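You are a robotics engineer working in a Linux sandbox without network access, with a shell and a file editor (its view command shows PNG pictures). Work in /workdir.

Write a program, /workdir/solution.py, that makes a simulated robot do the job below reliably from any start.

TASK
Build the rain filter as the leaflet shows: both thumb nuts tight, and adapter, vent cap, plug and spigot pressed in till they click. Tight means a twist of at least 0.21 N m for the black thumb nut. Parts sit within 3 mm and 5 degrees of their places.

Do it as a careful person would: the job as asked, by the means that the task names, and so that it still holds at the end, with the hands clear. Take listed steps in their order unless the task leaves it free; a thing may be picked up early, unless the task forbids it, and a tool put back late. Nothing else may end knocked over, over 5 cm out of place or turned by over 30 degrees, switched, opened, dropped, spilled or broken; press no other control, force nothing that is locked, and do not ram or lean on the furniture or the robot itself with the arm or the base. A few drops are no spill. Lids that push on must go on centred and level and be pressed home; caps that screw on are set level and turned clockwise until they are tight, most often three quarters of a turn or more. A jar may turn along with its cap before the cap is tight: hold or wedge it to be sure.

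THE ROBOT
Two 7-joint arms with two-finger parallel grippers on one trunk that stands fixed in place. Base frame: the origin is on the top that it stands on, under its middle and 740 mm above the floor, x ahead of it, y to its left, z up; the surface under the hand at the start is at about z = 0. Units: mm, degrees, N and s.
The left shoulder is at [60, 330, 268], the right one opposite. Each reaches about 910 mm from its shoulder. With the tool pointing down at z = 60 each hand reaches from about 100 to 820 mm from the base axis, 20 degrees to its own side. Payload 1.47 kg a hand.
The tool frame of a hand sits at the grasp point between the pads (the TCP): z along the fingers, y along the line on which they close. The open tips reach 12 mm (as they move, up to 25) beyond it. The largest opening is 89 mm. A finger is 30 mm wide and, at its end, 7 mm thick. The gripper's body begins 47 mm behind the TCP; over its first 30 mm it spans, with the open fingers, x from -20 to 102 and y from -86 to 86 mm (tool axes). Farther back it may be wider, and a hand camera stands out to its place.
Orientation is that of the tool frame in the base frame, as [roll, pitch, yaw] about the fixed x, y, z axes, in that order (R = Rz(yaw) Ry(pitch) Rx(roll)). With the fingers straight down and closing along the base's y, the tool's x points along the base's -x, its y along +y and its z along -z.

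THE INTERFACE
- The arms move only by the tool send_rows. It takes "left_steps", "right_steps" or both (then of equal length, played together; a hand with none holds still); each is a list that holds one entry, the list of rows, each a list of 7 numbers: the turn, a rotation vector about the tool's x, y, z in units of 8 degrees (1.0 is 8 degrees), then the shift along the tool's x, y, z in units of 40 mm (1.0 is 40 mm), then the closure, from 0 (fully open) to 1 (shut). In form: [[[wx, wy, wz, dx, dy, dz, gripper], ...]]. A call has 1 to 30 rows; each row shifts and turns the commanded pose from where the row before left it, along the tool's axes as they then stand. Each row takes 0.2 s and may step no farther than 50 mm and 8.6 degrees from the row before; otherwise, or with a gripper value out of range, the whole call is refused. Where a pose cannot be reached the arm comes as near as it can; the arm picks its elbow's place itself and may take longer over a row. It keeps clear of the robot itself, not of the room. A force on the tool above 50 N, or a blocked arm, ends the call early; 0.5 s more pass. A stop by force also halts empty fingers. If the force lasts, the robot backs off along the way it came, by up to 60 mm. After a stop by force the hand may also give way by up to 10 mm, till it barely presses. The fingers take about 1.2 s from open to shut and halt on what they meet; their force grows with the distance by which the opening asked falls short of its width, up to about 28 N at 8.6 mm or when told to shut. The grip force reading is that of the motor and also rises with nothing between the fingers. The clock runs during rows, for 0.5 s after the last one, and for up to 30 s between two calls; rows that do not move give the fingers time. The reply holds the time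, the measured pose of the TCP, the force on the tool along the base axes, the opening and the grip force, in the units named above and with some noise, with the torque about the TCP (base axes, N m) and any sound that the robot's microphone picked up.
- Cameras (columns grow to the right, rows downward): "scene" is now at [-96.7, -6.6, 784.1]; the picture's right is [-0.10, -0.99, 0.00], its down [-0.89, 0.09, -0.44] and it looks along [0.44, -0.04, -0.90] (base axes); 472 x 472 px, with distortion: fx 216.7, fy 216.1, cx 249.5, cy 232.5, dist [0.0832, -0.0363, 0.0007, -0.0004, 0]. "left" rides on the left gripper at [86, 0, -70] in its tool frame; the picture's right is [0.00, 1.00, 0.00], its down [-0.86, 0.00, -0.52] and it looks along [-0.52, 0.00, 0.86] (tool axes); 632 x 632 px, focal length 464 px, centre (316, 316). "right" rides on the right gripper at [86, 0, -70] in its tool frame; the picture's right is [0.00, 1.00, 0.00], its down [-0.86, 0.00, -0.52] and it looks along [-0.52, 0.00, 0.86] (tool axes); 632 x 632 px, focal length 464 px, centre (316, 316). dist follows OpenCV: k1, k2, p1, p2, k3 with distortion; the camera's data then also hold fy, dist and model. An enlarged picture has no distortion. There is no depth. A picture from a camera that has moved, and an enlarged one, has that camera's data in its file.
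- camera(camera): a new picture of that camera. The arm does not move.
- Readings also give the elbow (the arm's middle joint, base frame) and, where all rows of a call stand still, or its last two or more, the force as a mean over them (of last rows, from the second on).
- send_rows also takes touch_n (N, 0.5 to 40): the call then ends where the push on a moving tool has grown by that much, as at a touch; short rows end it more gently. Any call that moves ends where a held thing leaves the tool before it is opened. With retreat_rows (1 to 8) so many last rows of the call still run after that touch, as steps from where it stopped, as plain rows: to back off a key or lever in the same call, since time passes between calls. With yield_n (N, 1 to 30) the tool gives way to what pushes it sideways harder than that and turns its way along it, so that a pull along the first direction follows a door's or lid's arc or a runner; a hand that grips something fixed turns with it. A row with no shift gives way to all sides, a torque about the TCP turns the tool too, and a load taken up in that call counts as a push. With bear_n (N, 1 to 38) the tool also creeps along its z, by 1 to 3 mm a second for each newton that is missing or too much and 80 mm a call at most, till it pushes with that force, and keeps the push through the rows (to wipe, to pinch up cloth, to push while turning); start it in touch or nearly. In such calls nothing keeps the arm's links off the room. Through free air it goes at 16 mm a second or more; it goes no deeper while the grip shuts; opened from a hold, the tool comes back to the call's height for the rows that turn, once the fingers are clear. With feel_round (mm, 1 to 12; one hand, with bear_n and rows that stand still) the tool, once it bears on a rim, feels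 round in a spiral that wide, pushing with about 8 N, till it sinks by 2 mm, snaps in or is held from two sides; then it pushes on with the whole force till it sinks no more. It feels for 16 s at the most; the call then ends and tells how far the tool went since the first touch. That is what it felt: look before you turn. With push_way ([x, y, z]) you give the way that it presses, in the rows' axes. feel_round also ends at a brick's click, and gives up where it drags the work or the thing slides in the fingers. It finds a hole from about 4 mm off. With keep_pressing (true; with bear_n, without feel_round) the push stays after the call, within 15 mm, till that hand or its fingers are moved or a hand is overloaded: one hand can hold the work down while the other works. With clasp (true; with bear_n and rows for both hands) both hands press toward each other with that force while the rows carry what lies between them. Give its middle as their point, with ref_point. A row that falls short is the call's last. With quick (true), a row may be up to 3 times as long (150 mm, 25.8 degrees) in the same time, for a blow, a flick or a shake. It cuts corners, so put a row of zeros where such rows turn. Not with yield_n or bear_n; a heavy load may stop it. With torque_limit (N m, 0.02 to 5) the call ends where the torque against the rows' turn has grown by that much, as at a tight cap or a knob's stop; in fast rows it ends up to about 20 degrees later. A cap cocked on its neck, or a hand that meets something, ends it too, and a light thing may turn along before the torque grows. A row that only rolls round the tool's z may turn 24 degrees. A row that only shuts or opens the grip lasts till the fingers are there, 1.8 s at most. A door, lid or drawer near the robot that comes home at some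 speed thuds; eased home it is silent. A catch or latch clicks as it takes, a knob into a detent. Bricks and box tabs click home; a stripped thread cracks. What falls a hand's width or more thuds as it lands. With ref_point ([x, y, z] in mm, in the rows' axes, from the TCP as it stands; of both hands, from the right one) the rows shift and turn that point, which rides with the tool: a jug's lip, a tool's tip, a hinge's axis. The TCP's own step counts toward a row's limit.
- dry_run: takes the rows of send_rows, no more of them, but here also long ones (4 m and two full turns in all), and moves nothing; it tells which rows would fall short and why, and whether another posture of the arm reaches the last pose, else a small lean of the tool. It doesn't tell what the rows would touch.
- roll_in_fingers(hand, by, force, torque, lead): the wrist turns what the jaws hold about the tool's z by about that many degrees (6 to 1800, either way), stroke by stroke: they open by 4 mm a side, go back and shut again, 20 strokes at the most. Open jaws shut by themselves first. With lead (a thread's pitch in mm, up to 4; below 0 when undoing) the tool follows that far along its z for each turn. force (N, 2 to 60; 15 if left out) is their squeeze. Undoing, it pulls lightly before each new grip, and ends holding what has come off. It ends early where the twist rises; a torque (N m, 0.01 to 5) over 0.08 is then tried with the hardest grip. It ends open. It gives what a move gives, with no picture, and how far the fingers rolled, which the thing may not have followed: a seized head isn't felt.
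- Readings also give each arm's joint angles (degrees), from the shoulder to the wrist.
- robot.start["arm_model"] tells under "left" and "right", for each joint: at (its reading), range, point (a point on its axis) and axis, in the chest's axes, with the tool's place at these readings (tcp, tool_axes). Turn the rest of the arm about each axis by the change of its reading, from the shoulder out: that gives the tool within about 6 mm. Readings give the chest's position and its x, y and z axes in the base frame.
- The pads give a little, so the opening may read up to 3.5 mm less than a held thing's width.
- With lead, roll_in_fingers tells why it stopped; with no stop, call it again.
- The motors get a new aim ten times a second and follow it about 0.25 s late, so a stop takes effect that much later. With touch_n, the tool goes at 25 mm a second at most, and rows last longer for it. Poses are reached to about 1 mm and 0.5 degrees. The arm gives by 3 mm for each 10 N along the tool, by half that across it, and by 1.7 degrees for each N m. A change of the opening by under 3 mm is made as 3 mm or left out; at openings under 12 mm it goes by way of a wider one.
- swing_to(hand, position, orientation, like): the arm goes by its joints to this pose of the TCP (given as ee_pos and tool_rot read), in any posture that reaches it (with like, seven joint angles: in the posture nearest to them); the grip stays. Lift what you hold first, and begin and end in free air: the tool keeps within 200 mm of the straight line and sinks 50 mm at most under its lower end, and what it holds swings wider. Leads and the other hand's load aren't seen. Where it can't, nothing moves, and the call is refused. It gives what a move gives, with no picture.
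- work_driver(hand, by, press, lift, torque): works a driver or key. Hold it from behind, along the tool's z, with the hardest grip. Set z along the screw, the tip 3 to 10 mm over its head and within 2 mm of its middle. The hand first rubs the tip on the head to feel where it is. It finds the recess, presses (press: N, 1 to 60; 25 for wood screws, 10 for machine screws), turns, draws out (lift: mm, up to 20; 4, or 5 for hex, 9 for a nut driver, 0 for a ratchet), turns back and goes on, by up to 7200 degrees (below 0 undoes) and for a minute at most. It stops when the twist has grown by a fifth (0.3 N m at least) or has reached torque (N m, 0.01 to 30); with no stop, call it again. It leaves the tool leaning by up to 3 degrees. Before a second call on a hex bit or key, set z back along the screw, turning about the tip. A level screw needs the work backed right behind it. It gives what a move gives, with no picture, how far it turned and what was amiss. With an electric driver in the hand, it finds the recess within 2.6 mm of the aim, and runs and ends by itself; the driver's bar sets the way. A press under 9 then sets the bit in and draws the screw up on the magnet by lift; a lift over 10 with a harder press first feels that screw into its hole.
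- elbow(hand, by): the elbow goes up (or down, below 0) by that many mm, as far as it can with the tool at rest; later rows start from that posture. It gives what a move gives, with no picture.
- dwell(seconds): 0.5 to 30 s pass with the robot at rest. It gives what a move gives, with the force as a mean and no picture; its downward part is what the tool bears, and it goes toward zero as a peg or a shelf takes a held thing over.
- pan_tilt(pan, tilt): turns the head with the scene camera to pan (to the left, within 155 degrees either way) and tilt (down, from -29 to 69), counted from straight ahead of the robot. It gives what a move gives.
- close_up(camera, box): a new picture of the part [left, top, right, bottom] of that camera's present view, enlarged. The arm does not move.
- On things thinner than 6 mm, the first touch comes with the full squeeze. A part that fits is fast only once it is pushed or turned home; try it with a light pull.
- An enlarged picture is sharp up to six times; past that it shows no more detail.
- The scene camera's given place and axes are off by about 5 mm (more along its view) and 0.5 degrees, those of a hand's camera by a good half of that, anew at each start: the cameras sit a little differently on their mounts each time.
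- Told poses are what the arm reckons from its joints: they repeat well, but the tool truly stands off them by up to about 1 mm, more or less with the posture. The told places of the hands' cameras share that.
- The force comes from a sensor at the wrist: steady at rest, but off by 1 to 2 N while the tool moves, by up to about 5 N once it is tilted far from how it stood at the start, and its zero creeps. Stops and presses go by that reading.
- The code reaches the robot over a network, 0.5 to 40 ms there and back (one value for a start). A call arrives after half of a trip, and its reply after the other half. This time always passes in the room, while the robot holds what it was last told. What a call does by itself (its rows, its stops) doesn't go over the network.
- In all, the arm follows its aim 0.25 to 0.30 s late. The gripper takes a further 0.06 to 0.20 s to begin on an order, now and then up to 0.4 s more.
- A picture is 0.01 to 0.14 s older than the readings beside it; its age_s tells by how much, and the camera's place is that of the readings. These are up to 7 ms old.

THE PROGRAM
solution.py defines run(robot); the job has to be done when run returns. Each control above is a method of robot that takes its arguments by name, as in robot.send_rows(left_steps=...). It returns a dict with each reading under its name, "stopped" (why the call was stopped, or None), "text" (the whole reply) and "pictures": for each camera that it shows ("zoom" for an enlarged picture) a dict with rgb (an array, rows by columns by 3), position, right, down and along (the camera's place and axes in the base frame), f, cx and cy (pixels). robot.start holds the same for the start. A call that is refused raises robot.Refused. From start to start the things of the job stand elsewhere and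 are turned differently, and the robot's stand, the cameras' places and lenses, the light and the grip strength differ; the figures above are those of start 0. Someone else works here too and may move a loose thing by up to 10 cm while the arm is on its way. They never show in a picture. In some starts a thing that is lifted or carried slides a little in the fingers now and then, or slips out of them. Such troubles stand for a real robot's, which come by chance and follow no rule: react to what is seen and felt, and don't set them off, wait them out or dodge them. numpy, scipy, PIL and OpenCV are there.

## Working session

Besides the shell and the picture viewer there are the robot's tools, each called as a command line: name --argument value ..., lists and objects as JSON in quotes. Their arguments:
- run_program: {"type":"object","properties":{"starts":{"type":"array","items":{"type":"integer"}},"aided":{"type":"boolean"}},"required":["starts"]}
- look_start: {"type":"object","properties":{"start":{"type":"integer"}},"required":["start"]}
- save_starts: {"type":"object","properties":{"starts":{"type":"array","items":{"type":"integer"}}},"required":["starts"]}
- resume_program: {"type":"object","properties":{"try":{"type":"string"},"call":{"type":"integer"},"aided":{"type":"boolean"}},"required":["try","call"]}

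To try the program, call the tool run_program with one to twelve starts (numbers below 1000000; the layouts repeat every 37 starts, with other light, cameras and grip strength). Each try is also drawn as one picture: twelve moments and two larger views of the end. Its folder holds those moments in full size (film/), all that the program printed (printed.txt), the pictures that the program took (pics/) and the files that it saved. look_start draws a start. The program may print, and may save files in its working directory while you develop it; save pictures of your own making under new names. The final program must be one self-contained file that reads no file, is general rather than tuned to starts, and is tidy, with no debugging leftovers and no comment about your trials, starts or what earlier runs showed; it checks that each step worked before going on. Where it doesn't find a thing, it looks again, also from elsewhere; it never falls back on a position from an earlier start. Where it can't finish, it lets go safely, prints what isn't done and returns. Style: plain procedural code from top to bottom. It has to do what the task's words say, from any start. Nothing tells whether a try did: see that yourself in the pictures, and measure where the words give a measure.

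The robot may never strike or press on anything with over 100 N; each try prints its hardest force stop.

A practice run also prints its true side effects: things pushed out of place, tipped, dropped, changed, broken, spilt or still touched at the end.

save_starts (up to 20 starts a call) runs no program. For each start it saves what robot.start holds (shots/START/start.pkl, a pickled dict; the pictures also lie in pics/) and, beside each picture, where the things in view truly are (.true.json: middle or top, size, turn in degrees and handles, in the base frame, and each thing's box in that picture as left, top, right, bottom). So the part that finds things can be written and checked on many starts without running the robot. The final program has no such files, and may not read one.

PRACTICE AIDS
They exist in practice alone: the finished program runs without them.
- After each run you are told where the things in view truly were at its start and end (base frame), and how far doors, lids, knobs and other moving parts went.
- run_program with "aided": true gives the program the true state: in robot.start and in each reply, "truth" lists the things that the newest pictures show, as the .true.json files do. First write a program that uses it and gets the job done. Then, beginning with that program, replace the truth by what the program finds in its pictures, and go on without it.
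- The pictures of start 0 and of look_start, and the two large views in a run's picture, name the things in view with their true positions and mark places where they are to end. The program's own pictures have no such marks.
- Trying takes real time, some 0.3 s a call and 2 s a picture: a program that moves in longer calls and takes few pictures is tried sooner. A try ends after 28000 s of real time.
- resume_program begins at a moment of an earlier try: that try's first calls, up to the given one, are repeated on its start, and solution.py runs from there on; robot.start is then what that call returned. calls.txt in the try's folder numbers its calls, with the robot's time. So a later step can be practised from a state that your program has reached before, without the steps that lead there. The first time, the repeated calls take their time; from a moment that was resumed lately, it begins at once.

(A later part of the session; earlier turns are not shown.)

```bash
cd /workdir && cat src/g_finding.py src/h_looking.py
```

```text
# ---------------------------------------------------------------- finding things in pictures

# Round which place, seen from the housing, and how far along x and y each big thing is looked for.
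SURROUNDINGS = {"lid": (shift(150, 0, STAND_TOP), (60, 100)), "rack": (shift(90, 270), (100, 80)),
                "board": (shift(60, -280), (100, 80)), "leaflet": (shift(260), (100, 200))}
FLOORS = np.array([0.0, 8.0, FLOOR, STAND_TOP, RIM + 5])
# Red over green and green over blue as logarithms; then how much it counts to be brighter than the bench.
GREEN, BLACK, WHITE = (-0.5, 0.45, 0), (0, -0.03, -1), (0.02, 0, 1)
COLOURS = {"ball": (0.71, 0.78, 0), "basket": GREEN, "lid": (-0.04, -0.06, 0),
           "coarse screen": (0.25, 0.95, 0), "fine screen": (-0.35, -0.45, 0), "weir plate": (0.03, 0, -0.5),
           "plug": (0.96, 0.08, 0), "spigot": GREEN, "first nut": BLACK, "second nut": BLACK,
           "adapter": WHITE, "vent cap": WHITE}
SKINS = {name: skin(SHAPES[name], 8 if name == "lid" else 4) for name in COLOURS}
MIDDLES = {name: (points.min(0) + points.max(0)) / 2 for name, points in SKINS.items()}
SURE, LIKELY = 0.45, 0.27


def resting(name, tipped, count, span=360):
    """A part on the bench at the origin, tipped in one way and turned in several."""
    points = carry(tipped, SKINS[name])
    low, high = points.min(0), points.max(0)
    return [turn(z=span * k / count) @ shift(*-(low + high)[:2] / 2, -low[2]) @ tipped for k in range(count)]


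UPRIGHT, UPSIDE_DOWN, LYING = turn(), turn(x=180), turn(y=90)
REST_WAYS = {"basket": [(UPRIGHT, 1), (turn(y=87), 24), (UPSIDE_DOWN, 1)], "ball": [(UPRIGHT, 1)], "lid": [(UPRIGHT, 60)],
             "adapter": [(UPRIGHT, 15, 180), (UPSIDE_DOWN, 15, 180), (turn(x=78), 24), (turn(y=52), 24)],
             "vent cap": [(UPRIGHT, 1), (turn(y=30), 8), (LYING, 12), (UPSIDE_DOWN, 1)],
             "plug": [(LYING, 18), (UPSIDE_DOWN, 1)], "spigot": [(LYING, 24), (UPRIGHT, 1)],
             **{name: [(UPRIGHT, 1), (UPSIDE_DOWN, 1), (LYING, 12)] for name in NUTS},
             **{name: [(turn(x=90), 30)] for name in SLOTS}}
RESTS = {name: [resting(name, *way) for way in ways] for name, ways in REST_WAYS.items()}


def likeness(rgb, name):
    """From 0 to 1, how well these colours suit a part."""
    red, blue, bright = COLOURS[name]
    logs = np.log(rgb + 0.08)
    off = np.hypot(logs[..., 0] - logs[..., 1] - red, logs[..., 1] - logs[..., 2] - blue) / (0.16 + 0.27 * np.hypot(red, blue))
    tone = bright * (logs.mean(-1) + 0.2)
    return np.exp(-off ** 2 / 2 - off ** 4 / 6) * (1 / (1 + np.exp(-4 * tone)) if bright else 1)


def hiders(job, picture, *names):
    """The shape of all else that may hide these things in a picture."""
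    held = placed(SHAPES[job.held.name], tool(job, job.working) @ job.held.pose) if job.held and job.held.name not in names else []
    return picture.robot + held + room(job, without=[*names, "neighbours", "anything"])[len(BENCH):]


def shown(job, picture, name, points):
    """Which of these points near a thing the picture shows."""
    return in_picture(picture, project(picture, points)) & in_sight(points, picture.eye[:3, 3], hiders(job, picture, name))


def match(job, name, pictures, pose, spread, axes=None):
    """Fit a part near a pose, with the spread along the base's or the given axes; give the pose and, from 0 to 1,
    how well its edges and colour agree with the pictures."""
    middle = frame(carry(pose, MIDDLES[name]), axes)
    own = inverse(middle) @ pose
    sights = [(picture, placed(SHAPES[name], own), hiders(job, picture, name)) for picture in pictures]
    scale = max(picture.f / np.linalg.norm(picture.eye[:3, 3] - middle[:3, 3]) for picture in pictures)
    middle, share = fit(sights, middle, spread, int(np.clip(2.5 * max(spread[:3]) * scale, 6, 40)))
    if len(sights) > 1:
        share = np.mean([fit([sight], middle, (0.6, 0.6, 0.6, 0.01, 0.01, 0.01), 0)[1] for sight in sights])
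    pose, colours = middle @ own, []
    for picture, shape, others in sights:
        points = carry(pose, SKINS[name])
        points = points[in_picture(picture, project(picture, points))]
        points = points[in_sight(points, picture.eye[:3, 3], placed(shape, middle) + others)]
        colours += list(likeness(sample(picture.rgb, project(picture, points)[None])[0], name)) if len(points) else []
    return pose, share * np.sqrt(np.mean(sorted(colours)[len(colours) // 3:])) if len(colours) > 10 else 0.0


def match_resting(job, name, pictures, pose):
    """Fit a part as it rests there, or tilted or raised if that agrees clearly better. To float or to sink costs."""
    level = match(job, name, pictures, pose, (3, 3, 0.2, 0.3, 0.3, 6))
    loose = match(job, name, pictures, pose, (3, 3, 3, 8, 8, 8))
    loose = match(job, name, pictures, loose[0], (1.5, 1.5, 1.5, 8, 8, 8))
    about, found = room(job, without=[name]), []
    for (pose, score), loss in ((level, 0.0), (loose, 0.12 if name in SLOTS else 0.05)):
        loss += 0.04 * max(abs(clearance(about, carry(pose, SKINS[name]))) - 2, 0)
        found.append((pose, score - loss - (distance(about, carry(pose, MIDDLES[name])) < 0)))
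    return max(found, key=lambda each: each[1])


def lone_patches(image, narrow, long):
    """How much each place of an image stands out against most of a ring round it."""
    inner, outer = (cv2.GaussianBlur(image, (0, 0), narrow * part) for part in (0.2, 0.08))
    ring = np.rint(loop(*[long * 0.68] * 3, long * 0.4)[0]).astype(int)
    return inner - np.sort([np.roll(outer, way, (0, 1)) for way in ring], axis=0)[-4]


def blob_image(picture, name, size):
    """How much each place, at half size, looks like a patch of the part's colour and size, or like its dark hole."""
    rgb, scale = picture.rgb[::2, ::2], picture.f / picture.eye[2, 3] / 2
    if name == "adapter":
        return lone_patches(-likeness(rgb, name), 41 * scale, 41 * scale)
    blob = lone_patches(likeness(rgb, name), size[:2].min() * scale, size[:2].max() * scale)
    return blob + 2 * lone_patches(-np.log(rgb.mean(2) + 0.08), 9 * scale, 9 * scale) if name in NUTS else blob


def likely_spots(job, name, pictures):
    """Places on the bench or on things where the part may rest, the likeliest first."""
    size = np.ptp(carry(RESTS[name][0][0], SKINS[name]), axis=0)
    blobs, spots, height = [blob_image(picture, name, size) for picture in pictures], [], size[2] * 0.6
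    for picture, blob in zip(pictures, blobs):
        rows, columns = np.nonzero((blob == ndimage.maximum_filter(blob, 9)) & (blob > 0.02))
        best = np.argsort(-blob[rows, columns])[:40]
        rays = np.c_[(2 * np.c_[columns, rows][best] - picture.middle) / picture.f, np.ones(len(best))] @ picture.eye[:3, :3].T
        spots += [picture.eye[:3, 3] + rays * (floor + height - picture.eye[2, 3]) / rays[:, 2:] for floor in FLOORS]
    spots, about = np.vstack(spots), room(job, without=[name])
    flat = [solid for solid in about if solid["half"][:2].min() > 20 and not solid["wall"]]
    spots = spots[(spots[:, 0] > -60) & (distance(about, spots) > 3) & (distance(flat, spots - (height - 1) * UP) > 0)
                  & (distance(flat, spots - (height + 1) * UP) < 0)]
    if not len(spots):
        return []
    seen = np.array([shown(job, picture, name, spots) for picture in pictures])
    values = np.array([sample(blob, project(picture, spots)[None] / 2)[0] for picture, blob in zip(pictures, blobs)]) * seen
    chosen = []
    for k in np.argsort(-values.sum(0) / (seen.sum(0) + 0.7)):
        if seen[:, k].any() and all(np.linalg.norm((spots[k] - spots[j]) * (1, 1, 3)) > 20 for j in chosen):
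            chosen.append(k)
    return [spots[k] - height * UP for k in chosen[:6]]


def best_pictures(job, name, pictures, pose):
    """The three nearest pictures that show much of a part at this pose."""
    points = carry(pose, SKINS[name][::7])
    points = points[points[:, 2] >= np.median(points[:, 2])]
    good = [picture for picture in pictures if shown(job, picture, name, points).mean() > 0.4]
    return sorted(good, key=lambda picture: np.linalg.norm(picture.eye[:3, 3] - pose[:3, 3]))[:3]


def settled(name, pose):
    """A pose that is nearly upright or lying, and nearly on a floor, made exactly so."""
    tilt = np.degrees(np.arccos(np.clip(pose[2, 2], -1, 1)))
    off = tilt - 90 * np.rint(tilt / 90)
    middle = frame(carry(pose, MIDDLES[name]))
    level = middle @ turn(*unit(np.cross(pose[:3, 2], UP)) * off) @ inverse(middle) @ pose
    sink = min(FLOORS - carry(level, SKINS[name])[:, 2].min(), key=abs)
    return shift(z=sink) @ level if abs(off) < 6 and abs(sink) < 3 else pose


def guesses(job, name, pictures, before):
    """Groups of poses that a part may have, the likeliest first, each with what it loses for being unusual."""
    if before is not None:
        yield [settled(name, before)], -0.1 * (name in SLOTS)
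    if name in SLOTS:
        yield [job.places["rack"] @ shift(0, y, 8) for y in (-42, 0, 42)], -0.1
    if name in job.last_seen:
        yield [job.places[SEATS[name][0]] @ SEATS[name][1]], 0.0
    spots = likely_spots(job, name, pictures)
    steps = np.linspace(-0.4, 0.4, 29) * np.ptp(SKINS[name], axis=0).max().clip(max=100)
    for rank, rests in enumerate(RESTS[name]):
        for spot in spots:
            showing = best_pictures(job, name, pictures, frame(spot) @ rests[0])
            swept = sweep(showing, SHAPES[name], [frame(spot) @ rest for rest in rests], steps, steps, 4)
            yield [pose for pose, score in sorted(swept, key=lambda found: -found[1])[:3]], 0.05 * bool(rank)


def find_part(job, name, pictures):
    """Note where the pictures show a part resting; tell whether they do."""
    best, place = LIKELY, None
    for poses, loss in guesses(job, name, pictures, job.places.pop(name, None)):
        for pose in poses:
            showing = best_pictures(job, name, pictures, pose)
            pose, score = match_resting(job, name, showing, pose) if showing else (pose, 0.0)
            misses = sum(np.linalg.norm(miss - pose[:3, 3]) < 12 for miss in job.misses[name])
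            score -= loss + 0.12 * misses + 0.05 * (len(showing) < min(2, len(pictures)))
            if score > best:
                best, place = score, pose
        if best > SURE:
            break
    job.score = best
    if place is not None:
        job.places[name] = place
    return place is not None


def find_fixture(job, name, pictures, middle, reach):
    """Note where, within reach of a place, the outline of a big thing lies on the pictures' edges; tell whether it does."""
    swept = sweep(pictures, SHAPES[name], [middle @ turn(z=angle) for angle in range(-20, 21, 4)],
                  *(np.arange(-far, far + 1, 6) for far in reach), 14, from_above=True)
    sights = [(picture, SHAPES[name], hiders(job, picture, name)) for picture in pictures]
    pose, share = fit(sights, max(swept, key=lambda found: found[1])[0], (5, 5, 0.1, 0.01, 0.01, 2))
    job.score = share
    if share > 0.3:
        job.places[name] = pose
    return share > 0.3


# ---------------------------------------------------------------- looking about

def camera_pose(shot):
    return frame(shot["position"], np.transpose([shot["right"], shot["down"], shot["along"]]))


def snap(job):
    return call(job, "camera", camera=job.working)["pictures"][job.working]


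def look(job):
    """A picture by the working hand's camera."""
    hand = job.working
    links = [ball(radius, frame(place)) for side, arm in job.arms.items()
             for link, radius, place in zip(arm["ball_link"], arm["ball_radius"], link_balls(arm, posture(job, side))[0]) if link < 4]
    return picture_from(snap(job), tool(job, hand) @ job.mounts[hand], placed(finger_shape(width(job, hand)), tool(job, hand)) + links)


def calibrate(job):
    """Correct the working camera's place on its hand by where the finger tips show at three openings."""
    hand, sights = job.working, []
    for opening in (15, 50, OPEN):
        set_grip(job, opening)
        sights.append((picture_from(snap(job), job.mounts[hand], []), pad_shape(width(job, hand)), finger_shape(width(job, hand))[1::4]))
    pose, share = fit(sights, frame(), (3, 3, 4, 0.3, 0.3, 0.3), 36)
    if share > 0.35:
        job.mounts[hand] = inverse(pose) @ job.mounts[hand]
        job.calibrated.add(hand)


def view(job, target, far, hands=HANDS, tilt=0.0, bearing=0.0):
    """Bring a camera to look at a point, from above or tilted toward a bearing if it can; give its picture in a list."""
    wanted = (turn(z=bearing) @ turn(y=tilt))[:3, 2]
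    ways = [turn()] + [spin @ turn(y=lean) for lean in (15, 30, 45) for spin in spins(8)]
    aims = np.array([frame(target) @ way @ spin @ turn(x=180) @ shift(z=-far) for way in ways for spin in spins(8)])
    options = []
    for hand in hands:
        poses = aims @ inverse(job.mounts[hand] @ turn(x=10))
        obstacles = room(job) + arm_shape(job, other(hand), PARKED)
        angles, costs = reach(job, hand, poses, obstacles)
        costs += (np.degrees(np.arccos(np.clip(-aims[:, :3, 2] @ wanted, -1, 1))) / 12) ** 2 + (hand != job.working) * 2
        costs += np.abs((angles - posture(job, hand)) * JOINT_WEIGHT).max(1) / 40
        costs[clearance(obstacles, carry_each(poses, hand_points(OPEN, 10))) < 20] = np.inf
        options += [(costs[k], hand, angles[k]) for k in np.argsort(costs)[:3] if np.isfinite(costs[k])]
    for cost, hand, angles in sorted(options, key=lambda option: option[0]):
        try:
            work_with(job, hand)
            travel(job, angles)
        except Trouble as trouble:
            print("trying another view:", trouble)
            continue
        if hand not in job.calibrated:
            calibrate(job)
        set_grip(job, OPEN)
        return [look(job)]
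    return []


def view_bench(job, tilt=0.0, bearing=0.0):
    """Pictures of the bench all round the housing."""
    spots = [(x * way, y, 0) for y, way in ((210, 1), (-50, -1), (-320, 1)) for x in (195, 0, -195)]
    return [picture for spot in spots
            for picture in view(job, carry(job.places["housing"] @ shift(35), spot), 400, tilt=tilt, bearing=bearing)]


def survey(job):
    """Find the housing, what stands round it and the parts."""
    job.places["anything"], pictures = frame(), []
    for ahead in (330, 430, 230):
        for hand, side in (("right", -1), ("left", 1)):
            for y in (450, 150):
                pictures += view(job, (ahead, side * y, 0), 560, [hand])
        if "housing" in job.places or find_fixture(job, "housing", pictures, shift(290), (120, 600)):
            if all(name in job.places or find_fixture(job, name, pictures, job.places["housing"] @ middle, reach)
                   for name, (middle, reach) in SURROUNDINGS.items()):
                break
    else:
        raise Trouble("the housing and the things round it were not found")
    del job.places["anything"]
    job.places.update(stand=shift(z=-STAND_TOP) @ job.places["lid"], neighbours=job.places["housing"])
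    pictures = view_bench(job)
    for name in COLOURS:
        if name != "lid":
            find_part(job, name, pictures)


def search(job, name):
    """Look for a part where it was last, then from all sides of that place, then all over the bench."""
    near, pictures = job.last_seen.get(name), []
    for tilt, bearing in [(0, 0), (30, 180), (30, 60), (30, -60)] if near is not None else []:
        pictures += view(job, near * (1, 1, 0), 330, tilt=tilt, bearing=bearing)
        if len(pictures) > 1 and find_part(job, name, pictures):
            return
    for tilt, bearing in ((0, 0), (30, 90), (30, -90)):
        if find_part(job, name, view_bench(job, tilt, bearing)):
            return
    raise Trouble("it is nowhere to be seen")
```

```bash
cd /workdir && cat src/i_steps.py
```

```text
# ---------------------------------------------------------------- taking and placing a part

BALL_DROP, STANDOFF = 19.0, 7.0
PUT_TRIES = 4


def seat_of(job, name):
    """The goal at which a part is let go in its place. The ball drops the last bit into its ring."""
    anchor, pose, depth, lead = SEATS[name]
    pose = job.places[anchor] @ pose @ shift(z=BALL_DROP * (name == "ball"))
    return SimpleNamespace(pose=pose, way=-pose[:3, 2], depth=depth, lead=lead, seat=True)


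def change(name, before, after):
    """How far a part's middle has moved between two poses, and by how many degrees it has turned."""
    return (np.linalg.norm(carry(after, MIDDLES[name]) - carry(before, MIDDLES[name])),
            np.linalg.norm(turn_of(inverse(before) @ after)) * (name != "ball"))


def approach(job, option):
    """Bring a hand, opened as far as needed, to where it hovers before a pose."""
    work_with(job, option.hand)
    if width(job, option.hand) > option.opening + 3:
        set_grip(job, option.opening)
    job.tried = option.pose
    travel(job, option.backed)
    job.way_back = option.pose @ shift(z=-HOVER)
    set_grip(job, option.opening)


def withdraw(job):
    """Back the hand straight out of its work."""
    job.way_back = tool(job, job.working) @ shift(z=-HOVER)
    glide(job, job.way_back)


def forget(job, name, place):
    job.places.pop(name, None)
    job.last_seen[name] = place


def check_place(job, name, pictures):
    """Look again at a part that is about to be taken; it has to be about where it was."""
    before = job.places[name]
    if not best_pictures(job, name, pictures, before):
        return
    if not find_part(job, name, pictures):
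        job.misses[name].append(before[:3, 3])
        forget(job, name, before[:3, 3])
        raise Trouble("it is not where it was")
    moved, turned = change(name, before, job.places[name])
    if moved > 5 or turned > 8:
        raise Trouble("it lies otherwise than it seemed to")


def holding(job):
    return abs(width(job, job.working) - job.held.span) < 3.5


def take(job, name, plan):
    """Pick a part up."""
    hand, grip, pictures = plan.take.hand, plan.grip, []
    approach(job, plan.take)
    job.places[name] = plan.take.pose @ inverse(grip.pose)
    for back in (HOVER, 25):
        glide(job, job.places[name] @ grip.pose @ shift(z=-back), 0.7)
        pictures.append(look(job))
        check_place(job, name, pictures)
    aim = job.places[name] @ grip.pose
    glide(job, aim @ shift(z=-25), 0.4)
    if feel_toward(job, aim) > 3.5:
        raise Trouble("the fingers met something on the way to it")
    set_grip(job, grip.span - 9)
    if abs(width(job, hand) - grip.span) > 3.5:
        set_grip(job, plan.take.opening)
        raise Trouble("the fingers did not close on it")
    at = tool(job, hand)
    centred = at @ frame((inverse(at) @ aim)[:3, 3] * (1, 0, 1)) @ inverse(grip.pose)
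    ahead = unit(np.cross(at[:3, 1], UP))
    axes = np.transpose([ahead, at[:3, 1], np.cross(ahead, at[:3, 1])])
    pose, score = match(job, name, [look(job)], centred, (1.5, 0.1, 0.3, 0.1, 1.5, 0.1), axes)
    pose = pose if score > LIKELY else centred
    job.held = SimpleNamespace(name=name, span=grip.span, pose=inverse(at) @ pose, home=pose, tries=0)
    forget(job, name, at[:3, 3])
    job.way_back = shift(z=LIFT) @ at
    glide(job, job.way_back)


def check_hold(job, picture):
    """See whether the held part has slid down or swung in the fingers, and note where it now sits."""
    held, at = job.held, tool(job, job.working)
    if not holding(job):
        raise Trouble("it has left the fingers")
    before, pad = at @ held.pose, at @ shift(z=tip_reach(held.span) - 8)
    down = -unit(UP - at[2, 1] * at[:3, 1])
    pose, score = match(job, held.name, [picture], before, (0.2, 0.25, 0.2, 0.15, 0.3, 0.15), at[:3, :3])
    slides = [(slide, 0) for slide in (0, 3, 6, 9, 12, 15)]
    swings = [(slide, lean) for slide in (-3, 3, 9) for lean in both_ways(6, 12, 20)]
    for changes in (slides, swings):
        for slide, lean in changes if score < (0.7 if changes is slides else SURE) else []:
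            start = frame(down * slide) @ pad @ turn(y=lean) @ inverse(pad) @ before
            slid, slid_score = match(job, held.name, [picture], start, (1, 0.25, 1, 0.15, 2, 0.15), at[:3, :3])
            if slid_score - 0.08 > max(score, LIKELY):
                pose, score = slid, slid_score - 0.08
    pose = pose if score > LIKELY else before
    held.pose = inverse(at) @ pose
    moved, turned = change(held.name, before, pose)
    job.score = np.round([score, moved, turned], 2)
    if moved > 3 or turned > 4:
        raise Trouble("it has slid in the fingers")


def check_housing(job, picture):
    """Correct where the housing stands, with all that is in it, by a close picture; give the correction."""
    names = ["housing", *job.seated]
    near = frame(picture.eye[:3, 3] + picture.eye[:3, 2] * 150)
    shape = [solid for name in names for solid in placed(SHAPES[name], inverse(near) @ job.places[name])]
    pose, share = fit([(picture, shape, hiders(job, picture, *names))], near, (1.2, 1.2, 0.6, 0.1, 0.1, 0.25), 12)
    job.score = share
    correction = pose @ inverse(near) if share > 0.25 else frame()
    job.places.update({name: correction @ job.places[name] for name in names})
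    return correction


def insert(job, goal, end):
    """Move the held part slowly to where it rests, with the tool at end; where it meets a rim, feel for the way in."""
    name, deep = job.held.name, max(3.5, goal.depth / 5)
    for side in (0, 1.2, -1.2, 2.4, -2.4, 3.6, -3.6) if name in SLOTS else ():
        aside = frame(goal.pose[:3, 0] * side) @ end
        glide(job, frame(-goal.way * (goal.depth + STANDOFF)) @ aside, 0.5)
        if feel_toward(job, frame(-goal.way * (goal.depth - 10)) @ aside, 3.0, 1.8) < 2:
            end = aside
            break
    beyond = 0 if name == "ball" and goal.seat else 4
    short = feel_toward(job, frame(goal.way * beyond) @ end) - beyond
    if short > deep and goal.seat and name not in SLOTS and holding(job):
        send(job, [STILL] * 3, bear_n=8, feel_round=3, push_way=(tool(job, job.working)[:3, :3].T @ goal.way).tolist())
        short = (end - tool(job, job.working))[:3, 3] @ goal.way
    return short < deep


def put(job, goal):
    """Bring the held part to a goal, push it home there if it can click, and let go."""
    held, hand = job.held, job.working
    held.tries += 1
    option = plan_put(job, hand, held.name, held_grip(job), goal)
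    if not option:
        held.tries += PUT_TRIES
        raise Trouble("this grip does not suit its place")
    place, job.tried = option.pose @ held.pose, option.pose
    travel(job, option.lifted)

    def tool_at(back):
        return backing(place, goal.way, back, option.slant) @ place @ inverse(held.pose)

    job.way_back = tool_at(goal.lead)
    for back in (goal.lead, goal.depth + STANDOFF):
        glide(job, tool_at(back), 0.7)
        picture = look(job)
        check_hold(job, picture)
        if goal.seat:
            place = check_housing(job, picture) @ place
    glide(job, tool_at(goal.depth + STANDOFF), 0.4)
    unloaded = force_at_rest(job)
    for back in (10, 7, 4, 1) if option.slant else ():
        if feel_toward(job, tool_at(back), 10.0, 2.0) > 2.5:
            raise Trouble("it does not go in")
    arrived, pushed = insert(job, goal, tool_at(0)), goal.seat and held.name in PRESSES
    if arrived and pushed:
        push_home(job, goal.way, unloaded, 8.0 if held.name == "spigot" else 4.0)
    ease(job, unloaded - goal.way * 3 * pushed)
    if not holding(job):
        raise Trouble("it has left the fingers")
    if not (job.clicked and pushed or arrived and not (pushed and held.name == "spigot")):
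        raise Trouble("it does not go in")
    set_grip(job, option.opening)
    job.held, job.places[held.name] = None, shift(z=-BALL_DROP * (held.name == "ball" and goal.seat)) @ place
    job.seated += [held.name] if goal.seat else []
    withdraw(job)


def held_grip(job):
    return SimpleNamespace(pose=inverse(job.held.pose), span=job.held.span)


def resting_goal(name, pose):
    depth = 25 if name in SLOTS else 8
    return SimpleNamespace(pose=pose, way=-UP, depth=depth, lead=depth + 30, seat=False)


def free_places(job, name):
    """Goals on the bench, with room round them and not far from the housing, where a part can be set down."""
    spots = carry(job.places["housing"], [(x, y, 0) for x in range(-160, 241, 20) for y in range(-400, 361, 20)])
    spots = spots[distance(room(job, without=[name])[len(BENCH):], spots + 10 * UP) > np.ptp(SKINS[name], axis=0).max() / 2 + 35]
    chosen = []
    for spot in sorted(spots, key=lambda spot: np.linalg.norm(spot - (330, 0, 0))):
        if all(np.linalg.norm(spot - earlier) > 90 for earlier in chosen):
            chosen.append(spot)
    return [resting_goal(name, frame(spot) @ rest) for rests in RESTS[name] if name not in SLOTS
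            for spot in chosen[:4] for rest in rests[::max(len(rests) // 3, 1)]]


def plan_fetch(job, name):
    """The next move that gets a part toward its seat: which part to take and how, and where to set it down if not
    in the seat. It may first have to lie better, or a neighbour may have to go."""
    seat = seat_of(job, name)
    if plan := plan_move(job, name, takes_of(job, name, job.places[name]), seat):
        return name, plan, None
    takes = list(takes_of(job, name, job.places[name]))
    for goal in free_places(job, name):
        if (plan := plan_move(job, name, takes, goal)) and plan_move(job, name, takes_of(job, name, goal.pose), seat):
            return name, plan, goal
    gaps = {near: clearance(placed(SHAPES[near], job.places[near]), carry(job.places[name], SKINS[name]), enough=50)
            for near in SEATS if near in job.places and near not in (name, "lid", *job.seated)}
    for near in sorted((near for near in gaps if gaps[near] < 50), key=gaps.get):
        takes = list(takes_of(job, near, job.places[near]))
        for goal in free_places(job, near):
            if plan := plan_move(job, near, takes, goal):
                return near, plan, goal
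    forget(job, name, job.places[name][:3, 3])
    raise Trouble("no hand can take it")


def fell_into_seat(job, name):
    """Tell whether a part is found lying in its seat, and note it if so."""
    seat = job.places[SEATS[name][0]] @ SEATS[name][1]
    moved, turned = min((change(name, job.places[name], seat @ spin) for spin in SYMMETRY[name]), key=sum)
    if moved < 3 and turned < 9:
        job.places[name] = seat
        job.seated.append(name)
    return name in job.seated


def fetch(job, name):
    """Get a part into a hand, in a grip that suits its seat."""
    for attempt in range(4):
        if name not in job.places:
            search(job, name)
            if fell_into_seat(job, name):
                return
        part, plan, better_place = plan_fetch(job, name)
        take(job, part, plan)
        if not better_place:
            return
        put(job, better_place)
    raise Trouble("no grip suits its place")


def set_down(job):
    """Put the held part back where it was, or on a free place of the bench."""
    name = job.held.name
    for goal in [resting_goal(name, job.held.home)] + free_places(job, name):
        if plan_put(job, job.working, name, held_grip(job), goal):
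            return put(job, goal)
    raise Trouble("there is no place to set it down")


def check_seat(job, name):
    """See that a part sits in its seat; in doubt, look from other sides too."""
    for bearing in (None, 180, 60):
        seat = job.places[name]
        for picture in [look(job)] if bearing is None else view(job, seat[:3, 3], 260, tilt=20, bearing=bearing):
            seat = check_housing(job, picture) @ seat
            pose, score = match(job, name, [picture], seat, (1, 1, 1, 1, 1, 1))
            moved, turned = change(name, seat, pose)
            job.score = score, moved, turned
            if score > 0.25 and moved < 2.5 and turned < 4:
                job.places[name] = pose if name == "lid" else seat
                return
    job.seated.remove(name)
    forget(job, name, seat[:3, 3])
    raise Trouble("it does not sit in its place")


# ---------------------------------------------------------------- pressing and screwing

def presses_at(height, opening, leans, spin=0.0, upright=0.0):
    """Ways to set the finger tips, or their leading edges, 5 mm off a part's face at this height."""
    return [SimpleNamespace(span=opening, cost=abs(abs(lean) - upright) / 10,
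                            pose=shift(z=height + 5) @ turn(z=spin) @ turn(x=180) @ turn(y=lean) @ shift(14.5 * np.sign(lean), 0, -tip_reach(opening)))
            for lean in leans]


PRESSES = {"adapter": presses_at(23, 42, (0,), 90),
           "vent cap": presses_at(18.6, 0, both_ways(0, 20, 40)),
           "plug": presses_at(22, 0, both_ways(40, 55, 70, 82), upright=70),
           "spigot": presses_at(22, 16, both_ways(55, 70, 82), upright=70)}


def hover_over(job, name, option, grip):
    """Bring a hand close before a seated part, corrected by a picture; give the tool's pose for the grip."""
    job.places[name] = option.pose @ inverse(grip.pose)
    approach(job, option)
    glide(job, job.places[name] @ grip.pose @ shift(z=-30), 0.7)
    check_housing(job, look(job))
    ready = job.places[name] @ grip.pose
    glide(job, ready @ shift(z=-30), 0.4)
    if feel_toward(job, ready) > 2:
        raise Trouble("the fingers met something on the way to it")
    return ready


def press(job, name):
    """Press a part home with the finger tips, till it clicks."""
    way = seat_of(job, name).way
    ready = hover_over(job, name, *plan_reach(job, name, job.places[name], PRESSES[name], (0.0,), -3 * way))
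    unloaded = force_at_rest(job)
    feel_toward(job, frame(way * 9) @ ready)
    push_home(job, way, unloaded, 5.0)
    ease(job, unloaded)
    glide(job, ready)
    withdraw(job)
    if not job.clicked:
        raise Trouble("it did not click")


NUT_GRIP, NUT_FREE, TIGHT = 20.0, 38.0, 0.26


def roll_rows(angle, down=0.0, step=23.9):
    count = int(abs(angle) / step) + 1
    return [[0, 0, angle / count, 0, 0, down / count]] * count


def roll_range(job, option):
    """The widest range of clockwise wrist angles through which the hand can roll freely at an option."""
    arm, rolls = job.arms[option.hand], np.arange(-120, 121, 10)
    angles = np.c_[np.tile(option.angles[:6], (len(rolls), 1)), rolls * arm["clockwise"]]
    obstacles = room(job, without=NUTS) + arm_shape(job, other(option.hand), PARKED)
    free = (link_room(arm, angles, obstacles) > 5) & (clearance(obstacles, carry_each(tool_poses(arm, angles), skin(hand_shape(OPEN)[8:], 14))) > 5)
    runs = ndimage.label(free)[0]
    if not free.any():
        raise Trouble("the hand has no room to turn it")
    widest = rolls[runs == np.bincount(runs[free]).argmax()]
    return widest[0], widest[-1]


def screw(job, name):
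    """Run a thumb nut down its stud, stroke by stroke, and tighten it."""
    option, grip = plan_reach(job, name, job.places[name], grips_at(10, 29.4, (0,), (4,)), (NUT_FREE - 29.4,), 10 * UP)
    hand, (first, last) = option.hand, roll_range(job, option)
    hover_over(job, name, option, grip)
    lowest = (seat_of(job, name).pose @ shift(z=-NUT_TRAVEL) @ grip.pose)[2, 3]

    def wrist():
        return posture(job, hand)[6] * job.arms[hand]["clockwise"]

    def regrip(opening):
        if send(job, [[*STILL, NUT_FREE]] + roll_rows(first - wrist()) + [STILL, [*STILL, opening]]):
            raise Trouble("the hand was stopped: " + job.now["stopped"])

    turned = 0.0
    while turned < 360 * (NUT_TRAVEL / NUT_PITCH + 3):
        regrip(NUT_GRIP)
        begin = wrist()
        down = min((last - begin) / 360 * NUT_PITCH, max(tool(job, hand)[2, 3] - lowest, 0))
        stopped = send(job, [[0, 0, 0, 0, 0, 0.8]] + roll_rows(last - begin, down), torque_limit=0.15)
        turned += wrist() - begin
        if stopped and turned > 360 * (NUT_TRAVEL / NUT_PITCH - 1.5):
            break
        send(job, [[0, 0, 0, 0, 0, -0.8, NUT_FREE]])
    firm = 0
    for attempt in range(4):
        regrip(0)
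        twists = []
        while wrist() < last - 12 and sum(twist > TIGHT for twist in twists) < 4 and len(twists) < 14:
            send(job, roll_rows(8, step=3))
            twists.append(job.now[hand + "_ft_torque"][2])
        firm += max(twists, default=0) > TIGHT
        if firm == 2:
            break
    set_grip(job, NUT_FREE)
    withdraw(job)
    job.places[name] = job.places[name] @ shift(z=lowest - (job.places[name] @ grip.pose)[2, 3])
    if not firm:
        raise Trouble("it did not get tight")


# ---------------------------------------------------------------- the job

def recover(job):
    """After trouble, note a part that has left the fingers and bring the hand back to free air."""
    hand = job.working
    job.failures += [job.tried] if job.tried is not None else []
    job.tried = None
    try:
        if job.held and not holding(job):
            forget(job, job.held.name, tool(job, hand)[:3, 3])
            job.held = None
            send(job, [STILL] * 5)
        if not job.held and job.now[hand + "_grasp_force"] > 10 and width(job, hand) > 3:
            set_grip(job, width(job, hand) + 8)
        if job.way_back is not None:
            glide(job, job.way_back)
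    except Trouble as trouble:
        print("backing off:", trouble)


def mount(job, name):
    """Put one part in its place and make it fast, trying again after trouble."""
    job.clicked = False
    for attempt in range(14):
        try:
            if name not in job.seated:
                if job.held and (job.held.name != name or job.held.tries >= PUT_TRIES):
                    set_down(job)
                if not job.held:
                    fetch(job, name)
                if job.held:
                    put(job, seat_of(job, name))
            if name in PRESSES and job.clicked:
                return
            check_seat(job, name)
            if name in PRESSES:
                press(job, name)
            if name in NUTS:
                screw(job, name)
                check_seat(job, name)
            return
        except Trouble as trouble:
            print(f"{name}: {trouble}")
            recover(job)
    raise Trouble(f"the {name} could not be fitted")


def let_go(job):
    """End with empty hands, clear of the filter."""
    for attempt in range(8):
        try:
            if job.held:
                set_down(job)
            for hand in (job.working, other(job.working)):
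                park(job, hand)
            return
        except Trouble as trouble:
            print("clearing the hands:", trouble)
            recover(job)


def run(robot):
    start = robot.start
    job = SimpleNamespace(robot=robot, now=start, arms={hand: describe_arm(start, hand) for hand in HANDS}, working="right",
                          openings=dict.fromkeys(HANDS, OPEN), mounts={}, calibrated=set(), places={}, held=None, seated=[],
                          chance=np.random.default_rng(0), clicked=False, way_back=None, tried=None, failures=[], last_seen={}, misses={name: [] for name in SEATS})
    for hand in HANDS:
        job.mounts[hand] = inverse(tool(job, hand)) @ camera_pose(start["pictures"][hand])
    to_do = list(SEATS)
    try:
        survey(job)
        while to_do:
            mount(job, to_do[0])
            to_do.pop(0)
    except Trouble as trouble:
        print("giving up:", trouble)
    let_go(job)
    print("not done: " + ", ".join(to_do) if to_do else "the rain filter is built")
```

```bash
cd /workdir && for f in build.sh dbg.sh both.sh debug.py logger.py truth.py mkresume.py states.py plan_all.py t31.py sub.py calls.py slips.py; do echo "=== $f"; cat dev/$f; done
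```

```text
=== build.sh
#!/bin/bash
# build.sh [extra files]: solution.py from src and the extras
cd /workdir; cat src/*.py "$@" > solution.py; python3 -m py_compile solution.py && wc -l solution.py
=== dbg.sh
#!/bin/bash
cd /workdir; dev/build.sh dev/logger.py dev/truth.py dev/debug.py "$@"
=== both.sh
#!/bin/bash
export OMP_NUM_THREADS=1; cd /workdir
timeout 560 python3 $1 0 2 "${@:2}" > v/o0.txt 2>&1 &
timeout 560 python3 $1 1 2 "${@:2}" > v/o1.txt 2>&1; wait; cat v/o0.txt v/o1.txt
=== debug.py

import time as _time, copy as _copy, os as _os, traceback as _tb
np.set_printoptions(precision=1, suppress=True, linewidth=160)
_J = [None]
def _p(*a):
    j = _J[0]
    _print(f"[{j.robot.n} {j.now['time_s']:.0f}s]" if j else '', *a, flush=True, file=_dbg)
import builtins as _b
_print, _dbg = _b.print, open('debug.txt', 'w')
def print(*a):
    _p('>>', *a); _print(*a, flush=True)
def _true(job, name, near):
    best = None
    for t in job.robot.truth:
        if TRUE.get(t['name']) == (name if name not in NUTS else 'first nut'):
            d = np.linalg.norm(np.array(t['centre']) - near)
            if best is None or d < best[0]: best = (d, t)
def _err(job, name, pose):
    if name not in MID: return ''
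    c = carry(pose, [0, 0, MID[name]]); t = _true(job, name, c)
    if not t: return f'at {c}'
    return f"at {c} err {c - np.array(t['centre'])} tilt {np.degrees(np.arccos(np.clip(pose[2,2],-1,1))):.0f}/{t['tilt']:.0f}"
def _wrap(fname, after=None, before=None):
    f = globals()[fname]
    def g(*a, **k):
        if hasattr(a[0], 'robot'): _J[0] = a[0]
        if before: before(*a, **k)
        t = _time.process_time()
        try: r = f(*a, **k)
        except Trouble as e:
            _p(f'  !! {fname}: {e}'); raise
        if after: after(r, _time.process_time() - t, *a, **k)
        return r
    globals()[fname] = g
def _dump(job, tag):
    d = {k: v for k, v in vars(job).items() if k not in ('robot',)}
    d['now'] = {k: v for k, v in job.now.items() if k != 'pictures'}
    _pickle.dump((job.robot.n, tag, d), _states); _states.flush()
_states = open('states.pkl', 'wb')
_wrap('find_part', lambda r, t, job, name, pics: _p(f'  find {name} n={len(pics)} {job.score:.2f} {t:.1f}s', _err(job, name, job.places[name]) if r else 'NONE'))
_wrap('find_fixture', lambda r, t, job, name, *a: _p(f'  fixture {name} {job.score:.2f} {t:.1f}s', (job.places[name][:3, 3], round(heading(job.places[name][:3, 0]), 1)) if r else 'NONE'))
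_wrap('calibrate', lambda r, t, job: _p('  calibrated', job.working, job.working in job.calibrated, job.mounts[job.working][:3, 3]))
_wrap('mount', None, lambda job, name: (_p('== MOUNT', name), _dump(job, name)))
_wrap('look', None, lambda job: _dump(job, 'look'))
_wrap('plan_fetch', lambda r, t, job, name: _p(f'  plan {r[0]} {r[1].take.hand} lean {r[1].grip.lean} span {r[1].grip.span} open {r[1].take.opening:.0f} cost {r[1].cost:.1f} staged {r[2] is not None} {t:.1f}s'))
_wrap('take', lambda r, t, job, name, plan: _p(f'  took w={width(job, job.working)}', _err(job, name, tool(job, job.working) @ job.held.pose)))
_wrap('check_hold', lambda r, t, job, pic: _p(f'  hold {job.score}', _err(job, job.held.name, tool(job, job.working) @ job.held.pose)))
_wrap('check_housing', lambda r, t, job, pic: _p(f'  housing {job.score:.2f}', job.places['housing'][:3, 3], f"{heading(job.places['housing'][:3, 0]):.2f}"))
_wrap('feel_toward', lambda r, t, job, *a, **k: _p(f'  feel short {r:.1f} F', force(job, job.working), job.now.get('heard') or ''))
_wrap('check_seat', lambda r, t, job, name, *a: _p('  seat', np.round(job.score, 2), _err(job, name, job.places[name])))
_wrap('push_home', lambda r, t, job, way, unl, far: _p(f'  PUSH clicked {job.clicked} F', force(job, job.working) - unl, job.now['stopped'] or ''))
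_wrap('put'); _wrap('press'); _wrap('screw'); _wrap('search', None, lambda job, name: _p('  search', name))
_run = run
def run(robot):
    try: _run(Logged(robot))
    except Exception: print(_tb.format_exc()); raise
    _p('END')
=== logger.py

import pickle as _pickle
class Logged:
    def __init__(s,robot):
        s._r=robot; s.start=robot.start; s.Refused=robot.Refused; s.n=0; s.f=open('log.pkl','wb'); s.truth=robot.start.get('truth',[])
        s.put('start',{},robot.start)
    def put(s,name,a,r):
        _pickle.dump((s.n,name,a,{k:v for k,v in r.items() if k!='pictures'}),s.f); s.f.flush()
    def __getattr__(s,name):
        def f(**a):
            s.n+=1
            try: r=getattr(s._r,name)(**a)
            except s._r.Refused as e: s.put(name,a,{'refused':str(e)}); raise
            s.put(name,a,r); s.truth=r.get('truth',s.truth); return r
        return f
=== truth.py
TRUE={'weir plate':'weir plate','coarse screen':'coarse screen','fine screen':'fine screen','leaf basket':'basket','float ball':'ball','filter lid':'lid',
 'downspout adapter':'adapter','vent cap':'vent cap','drain plug':'plug','hose spigot':'spigot','filter leaflet':'leaflet','black thumb nut':'first nut'}
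MID={'basket':36,'ball':0,'lid':13.5,'adapter':21.5,'vent cap':9.5,'plug':4.5,'spigot':14,'first nut':8,'second nut':8,'weir plate':36,'coarse screen':36,'fine screen':36}
def true_places(things):
    P={}
    for t in things:
        n=TRUE.get(t['name'])
        if not n: continue
        if n=='first nut' and n in P: n='second nut'
        c=np.array(t['centre'],float)
        if n=='leaflet': P[n]=shift(c[0],c[1])@turn(z=t['yaw']+90)@shift(-96.5); continue
        R=turn(z=t['yaw'])@turn(x=t['tilt'])@turn(z=90)
        if n=='ball': R=np.eye(4)
        P[n]=frame(c)@R@shift(z=-MID[n])
        if t['tilt']==0 and n not in('ball',): P[n][2,3]=t['foot_top_z'][0]
    return P
def true_fixtures(P):
    H=shift(260,round(P['lid'][1,3]))
    return {'housing':H,'stand':H@shift(130),'rack':H@shift(105,260),'board':H@shift(45,-268),'neighbours':H}
def goals(H):
    L=H@shift(z=RIM)
    G={'basket':(H@shift(0,BASKET_Y,FLOOR),-85*UP),'ball':(H@shift(0,BALL_Y,50.5),-75*UP)}
    for n,y in SLOTS.items(): G[n]=(H@shift(0,y,FLOOR),-85*UP)
    G['lid']=(L,-35*UP)
    G['first nut']=(L@shift(0,STUD_Y,3),-35*UP); G['second nut']=(L@shift(0,-STUD_Y,3),-35*UP)
    G['adapter']=(L@shift(0,BASKET_Y,3),-35*UP); G['vent cap']=(L@shift(0,BALL_Y,3),-35*UP)
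    for n,p in PORTS.items(): G[n]=(H@p,np.array([25.,0,0]))
    return G
=== mkresume.py
# mkresume.py RUN PART [extra.py]: build a solution.py that goes on from the mount of PART (or from call N) in RUN
exec(open('/workdir/dev/states.py').read())
import base64, subprocess, zlib
run,part=sys.argv[1:3]; R=Run(run)
if part.isdigit(): n=int(part); job=job_at(R,n); part=[p for p in SEATS if p not in job.seated][0] if len(sys.argv)<5 else sys.argv[4]
else: n=[k[0] for k in R.states if not isinstance(k,int) and k[1]==part][0]; job=R.states[(n,part)]
blob=base64.b64encode(zlib.compress(pickle.dumps(vars(job)))).decode()
open('/workdir/dev/_resume.py','w').write(f'''
import base64 as _b64, zlib as _zlib
def _go(job):
    finish(job, list(SEATS)[list(SEATS).index({part!r}):])
def _run(robot):
    job = new_job_like(robot, _pickle.loads(_zlib.decompress(_b64.b64decode({blob!r}))))
    _J[0] = job; robot.n = {n}
    _go(job)
def new_job_like(robot, d):
    job = SimpleNamespace(**d); job.robot = robot; job.chance = np.random.default_rng(0)
    if 'left_ee_pos' in robot.start: job.now = robot.start
    return job
''')
subprocess.run(['/workdir/dev/dbg.sh','dev/_resume.py']+[a for a in sys.argv[3:4] if a!='-'])
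print('resume',run,'at call',n)
=== states.py
exec(open('/workdir/dev/data.py').read())
np.set_printoptions(precision=1,suppress=True,linewidth=170)
def read_states(run):
    out={}
    with open(f'/workdir/runs/{run}/states.pkl','rb') as f:
        while True:
            try: n,tag,d=pickle.load(f)
            except EOFError: return out
            out[(n+1) if tag=='look' else (n,tag)]=SimpleNamespace(**d)
class Run:
    def __init__(s,run):
        s.run=run; s.states=read_states(run); s.log=read_log(run)
        fs=sorted(f for f in glob.glob(f'/workdir/runs/{run}/pics/*.png') if not os.path.basename(f).startswith('000'))
        s.files=dict(zip([n for n,name,a,r in s.log if name=='camera'],fs)); s.truth={n:r.get('truth',[]) for n,name,a,r in s.log}
    def at(s,n):
        job=s.states[n]; job.clicked=False; shot=shot_of(s.files[n])
        job.robot=SimpleNamespace(camera=lambda camera:{'pictures':{camera:shot}},truth=s.truth[n])
        p=look(job); p.shot=shot; return job,p
def true_of(job,name,near=None):
    c=[t for t in job.robot.truth if TRUE.get(t['name'])==(name if name not in NUTS else 'first nut')]
    return min(c,key=lambda t:np.linalg.norm(np.array(t['centre'])-(0 if near is None else near))) if c else None
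def now_at(R,n):
    return [r for k,name,a,r in R.log if k<=n and 'left_ee_pos' in r and name!='camera'][-1]
def job_at(R,n):
    key=max((k for k in R.states if (k if isinstance(k,int) else k[0])<=n),key=lambda k:k if isinstance(k,int) else k[0]+0.5)
    job=R.states[key]; job.now=now_at(R,n); return job
=== plan_all.py
exec(open('/workdir/dev/lib.py').read())
ks=list(range(37))[int(sys.argv[1])::int(sys.argv[2])] if len(sys.argv)==3 else list(map(int,sys.argv[3:]))[int(sys.argv[1])::int(sys.argv[2])]
for k in ks:
    st=start_of(k); P=true_places(truth_of(k)); P.update(true_fixtures(P))
    for n in('plug','spigot'):
        if n in P and P[n][0,2]>0: P[n]=P[n]@shift(z=2*MID[n])@turn(x=180)
    job=SimpleNamespace(now=st,arms={h:describe_arm(st,h) for h in HANDS},places=P,held=None,working='right',failures=[],seated=[],last_seen={})
    out=[];t=time.time()
    for n in SEATS:
        g=seat_of(job,n)
        if n not in P: pass
        else:
            try: pp=P[n]; m,p,s=plan_fetch(job,n); job.working=p.take.hand; out+=[f'{n[:4]}{"*"+m if m!=n else ""}:{p.take.hand[0]}{p.grip.lean}/{p.cost:.0f}{"STAGED" if s else ""}']*int(p.cost>9 or bool(s))
            except Trouble: out.append(f'{n[:4]}:NONE{pp[:3,3].round().astype(int).tolist()}')
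        P[n]=g.pose; job.seated.append(n)
        try:
            if n in PRESSES: o,gr=plan_reach(job,n,P[n],PRESSES[n],(0.,),-3*g.way); out+=[f'[press {n[:4]} {o.hand[0]}{gr.cost:.1f}/{o.cost:.0f}]']*int(o.cost+gr.cost>5)
            if n in NUTS: o,gr=plan_reach(job,n,P[n],grips_at(10,29.4,(0,),(4,)),(8.6,),10*UP); r=roll_range(job,o); out+=[f'[screw {o.hand[0]}{o.cost:.0f} {r[0]}..{r[1]}]']*int(o.cost>5 or r[1]-r[0]<240)
        except Trouble as e: out.append(f'[{n} {e}!!]')
    print(k,int(P['housing'][1,3]),f'{time.time()-t:.0f}s',' '.join(out),flush=True)
=== t31.py
exec(open('/workdir/dev/why.py').read())
job=setup(16,'spigot'); g=seat_of(job,'spigot'); ob=room(job,without=['spigot']); h='left'; arm=job.arms[h]
ob2=ob+arm_shape(job,'right',PARKED); body=skin(hand_shape(OPEN)[8:],14)
for grip in BARB_GRIPS:
    if grip.lean<0: continue
    poses,op,c=hand_options(job,'spigot',g.pose,grip,ob,(12.,6.),-g.way*g.lead/2)
    for P in poses:
        spin=np.degrees(np.arctan2(-P[1,2],-P[2,2]))
        if spin<25: continue
        seeds=first_angles(arm,P[None]); ang,ok=solve_angles(arm,P[None],seeds,pull=0.15)
        hull=carry_each(P[None],HULL_PLACES)
        print(grip.lean,round(spin),ok,ang[0].round(),'room',link_room(arm,ang,ob2),'bases',distance(ARM_BASES,hull[0])-HULL_RADII)
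        for sl in(-25,):
            W=[backing(g.pose,g.way,b,sl)@P for b in (6,12,20)]; f=follow(job,h,ang[0],W)
            print('     ',None if f is None else link_room(arm,f,ob2),clearance(ob2,carry_each(np.array(W),body)))
=== sub.py
def sub(p,*pairs):
    p=p if p.startswith('/') else '/workdir/src/'+p; s=open(p).read()
    for a,b in pairs:
        assert s.count(a)==1,(p,s.count(a),a); s=s.replace(a,b)
    open(p,'w').write(s)
def between(p,a,b,new):
    p=p if p.startswith('/') else '/workdir/src/'+p; s=open(p).read()
    i=s.index(a); j=s.index(b,i) if b else len(s); open(p,'w').write(s[:i]+new+s[j:])
=== calls.py
import sys,pickle,numpy as np
np.set_printoptions(precision=1,suppress=True,linewidth=200)
run,a,b=sys.argv[1],int(sys.argv[2]),int(sys.argv[3]); who=sys.argv[4] if len(sys.argv)>4 else None
import glob
run=glob.glob(f'/workdir/runs/{run}')[0]
h='right'
with open(run+'/log.pkl','rb') as f:
    while True:
        try: n,name,arg,r=pickle.load(f)
        except EOFError: break
        h=arg.get('hand') or ('left' if 'left_steps' in arg else 'right' if 'right_steps' in arg else h)
        if a<=n<=b:
            T=[(t['centre'],round(t['tilt']),round(t['yaw'])) for t in r.get('truth',[]) if who and who in t['name']]
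            if name=='camera': print(n,'camera',*T); continue
            if 'refused' in r: print(n,name,r); continue
            rows=np.array(arg[h+'_steps'][0]) if name=='send_rows' else None
            d=f"{len(rows)}r {rows[:,:3].sum(0)*8} {rows[:,3:6].sum(0)*40} g{88.8*(1-rows[-1,6]):.0f}" if rows is not None else name
            o={k:v for k,v in arg.items() if 'steps' not in k and k not in('hand','position','orientation','like','push_way')}
            print(n,f"{r['time_s']:.0f}",h[0],d,o or '','|',np.array(r[h+'_ee_pos']),'F',np.array(r.get(h+'_mean force',r[h+'_force'])),'T',r[h+'_ft_torque'],'w',r[h+'_grip_width'],r[h+'_grasp_force'],r.get('heard') or '',(r['stopped'] or '')[:110],*T)
=== slips.py
import pickle,glob,sys,numpy as np,re
np.set_printoptions(precision=0,suppress=True)
for run in sorted(glob.glob('/workdir/runs/'+sys.argv[1])):
    try: f=open(run+'/log.pkl','rb')
    except OSError: continue
    out=[]
    while True:
        try: n,name,a,r=pickle.load(f)
        except EOFError: break
        if 'left the tool' in str(r.get('stopped')) or 'thud' in str(r.get('heard')): out.append((n,name,round(r['time_s']),r.get('heard')))
    try: t=open(run+'/debug.txt').read()
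    except OSError: t=open(run+'/printed.txt').read()
    sl=re.findall(r'([a-z ]+): it has (slid|left)',''.join(l for l in t.splitlines(True) if '!!' not in l))
    print(run[-12:],out,[(a.strip(),b) for a,b in sl])
```

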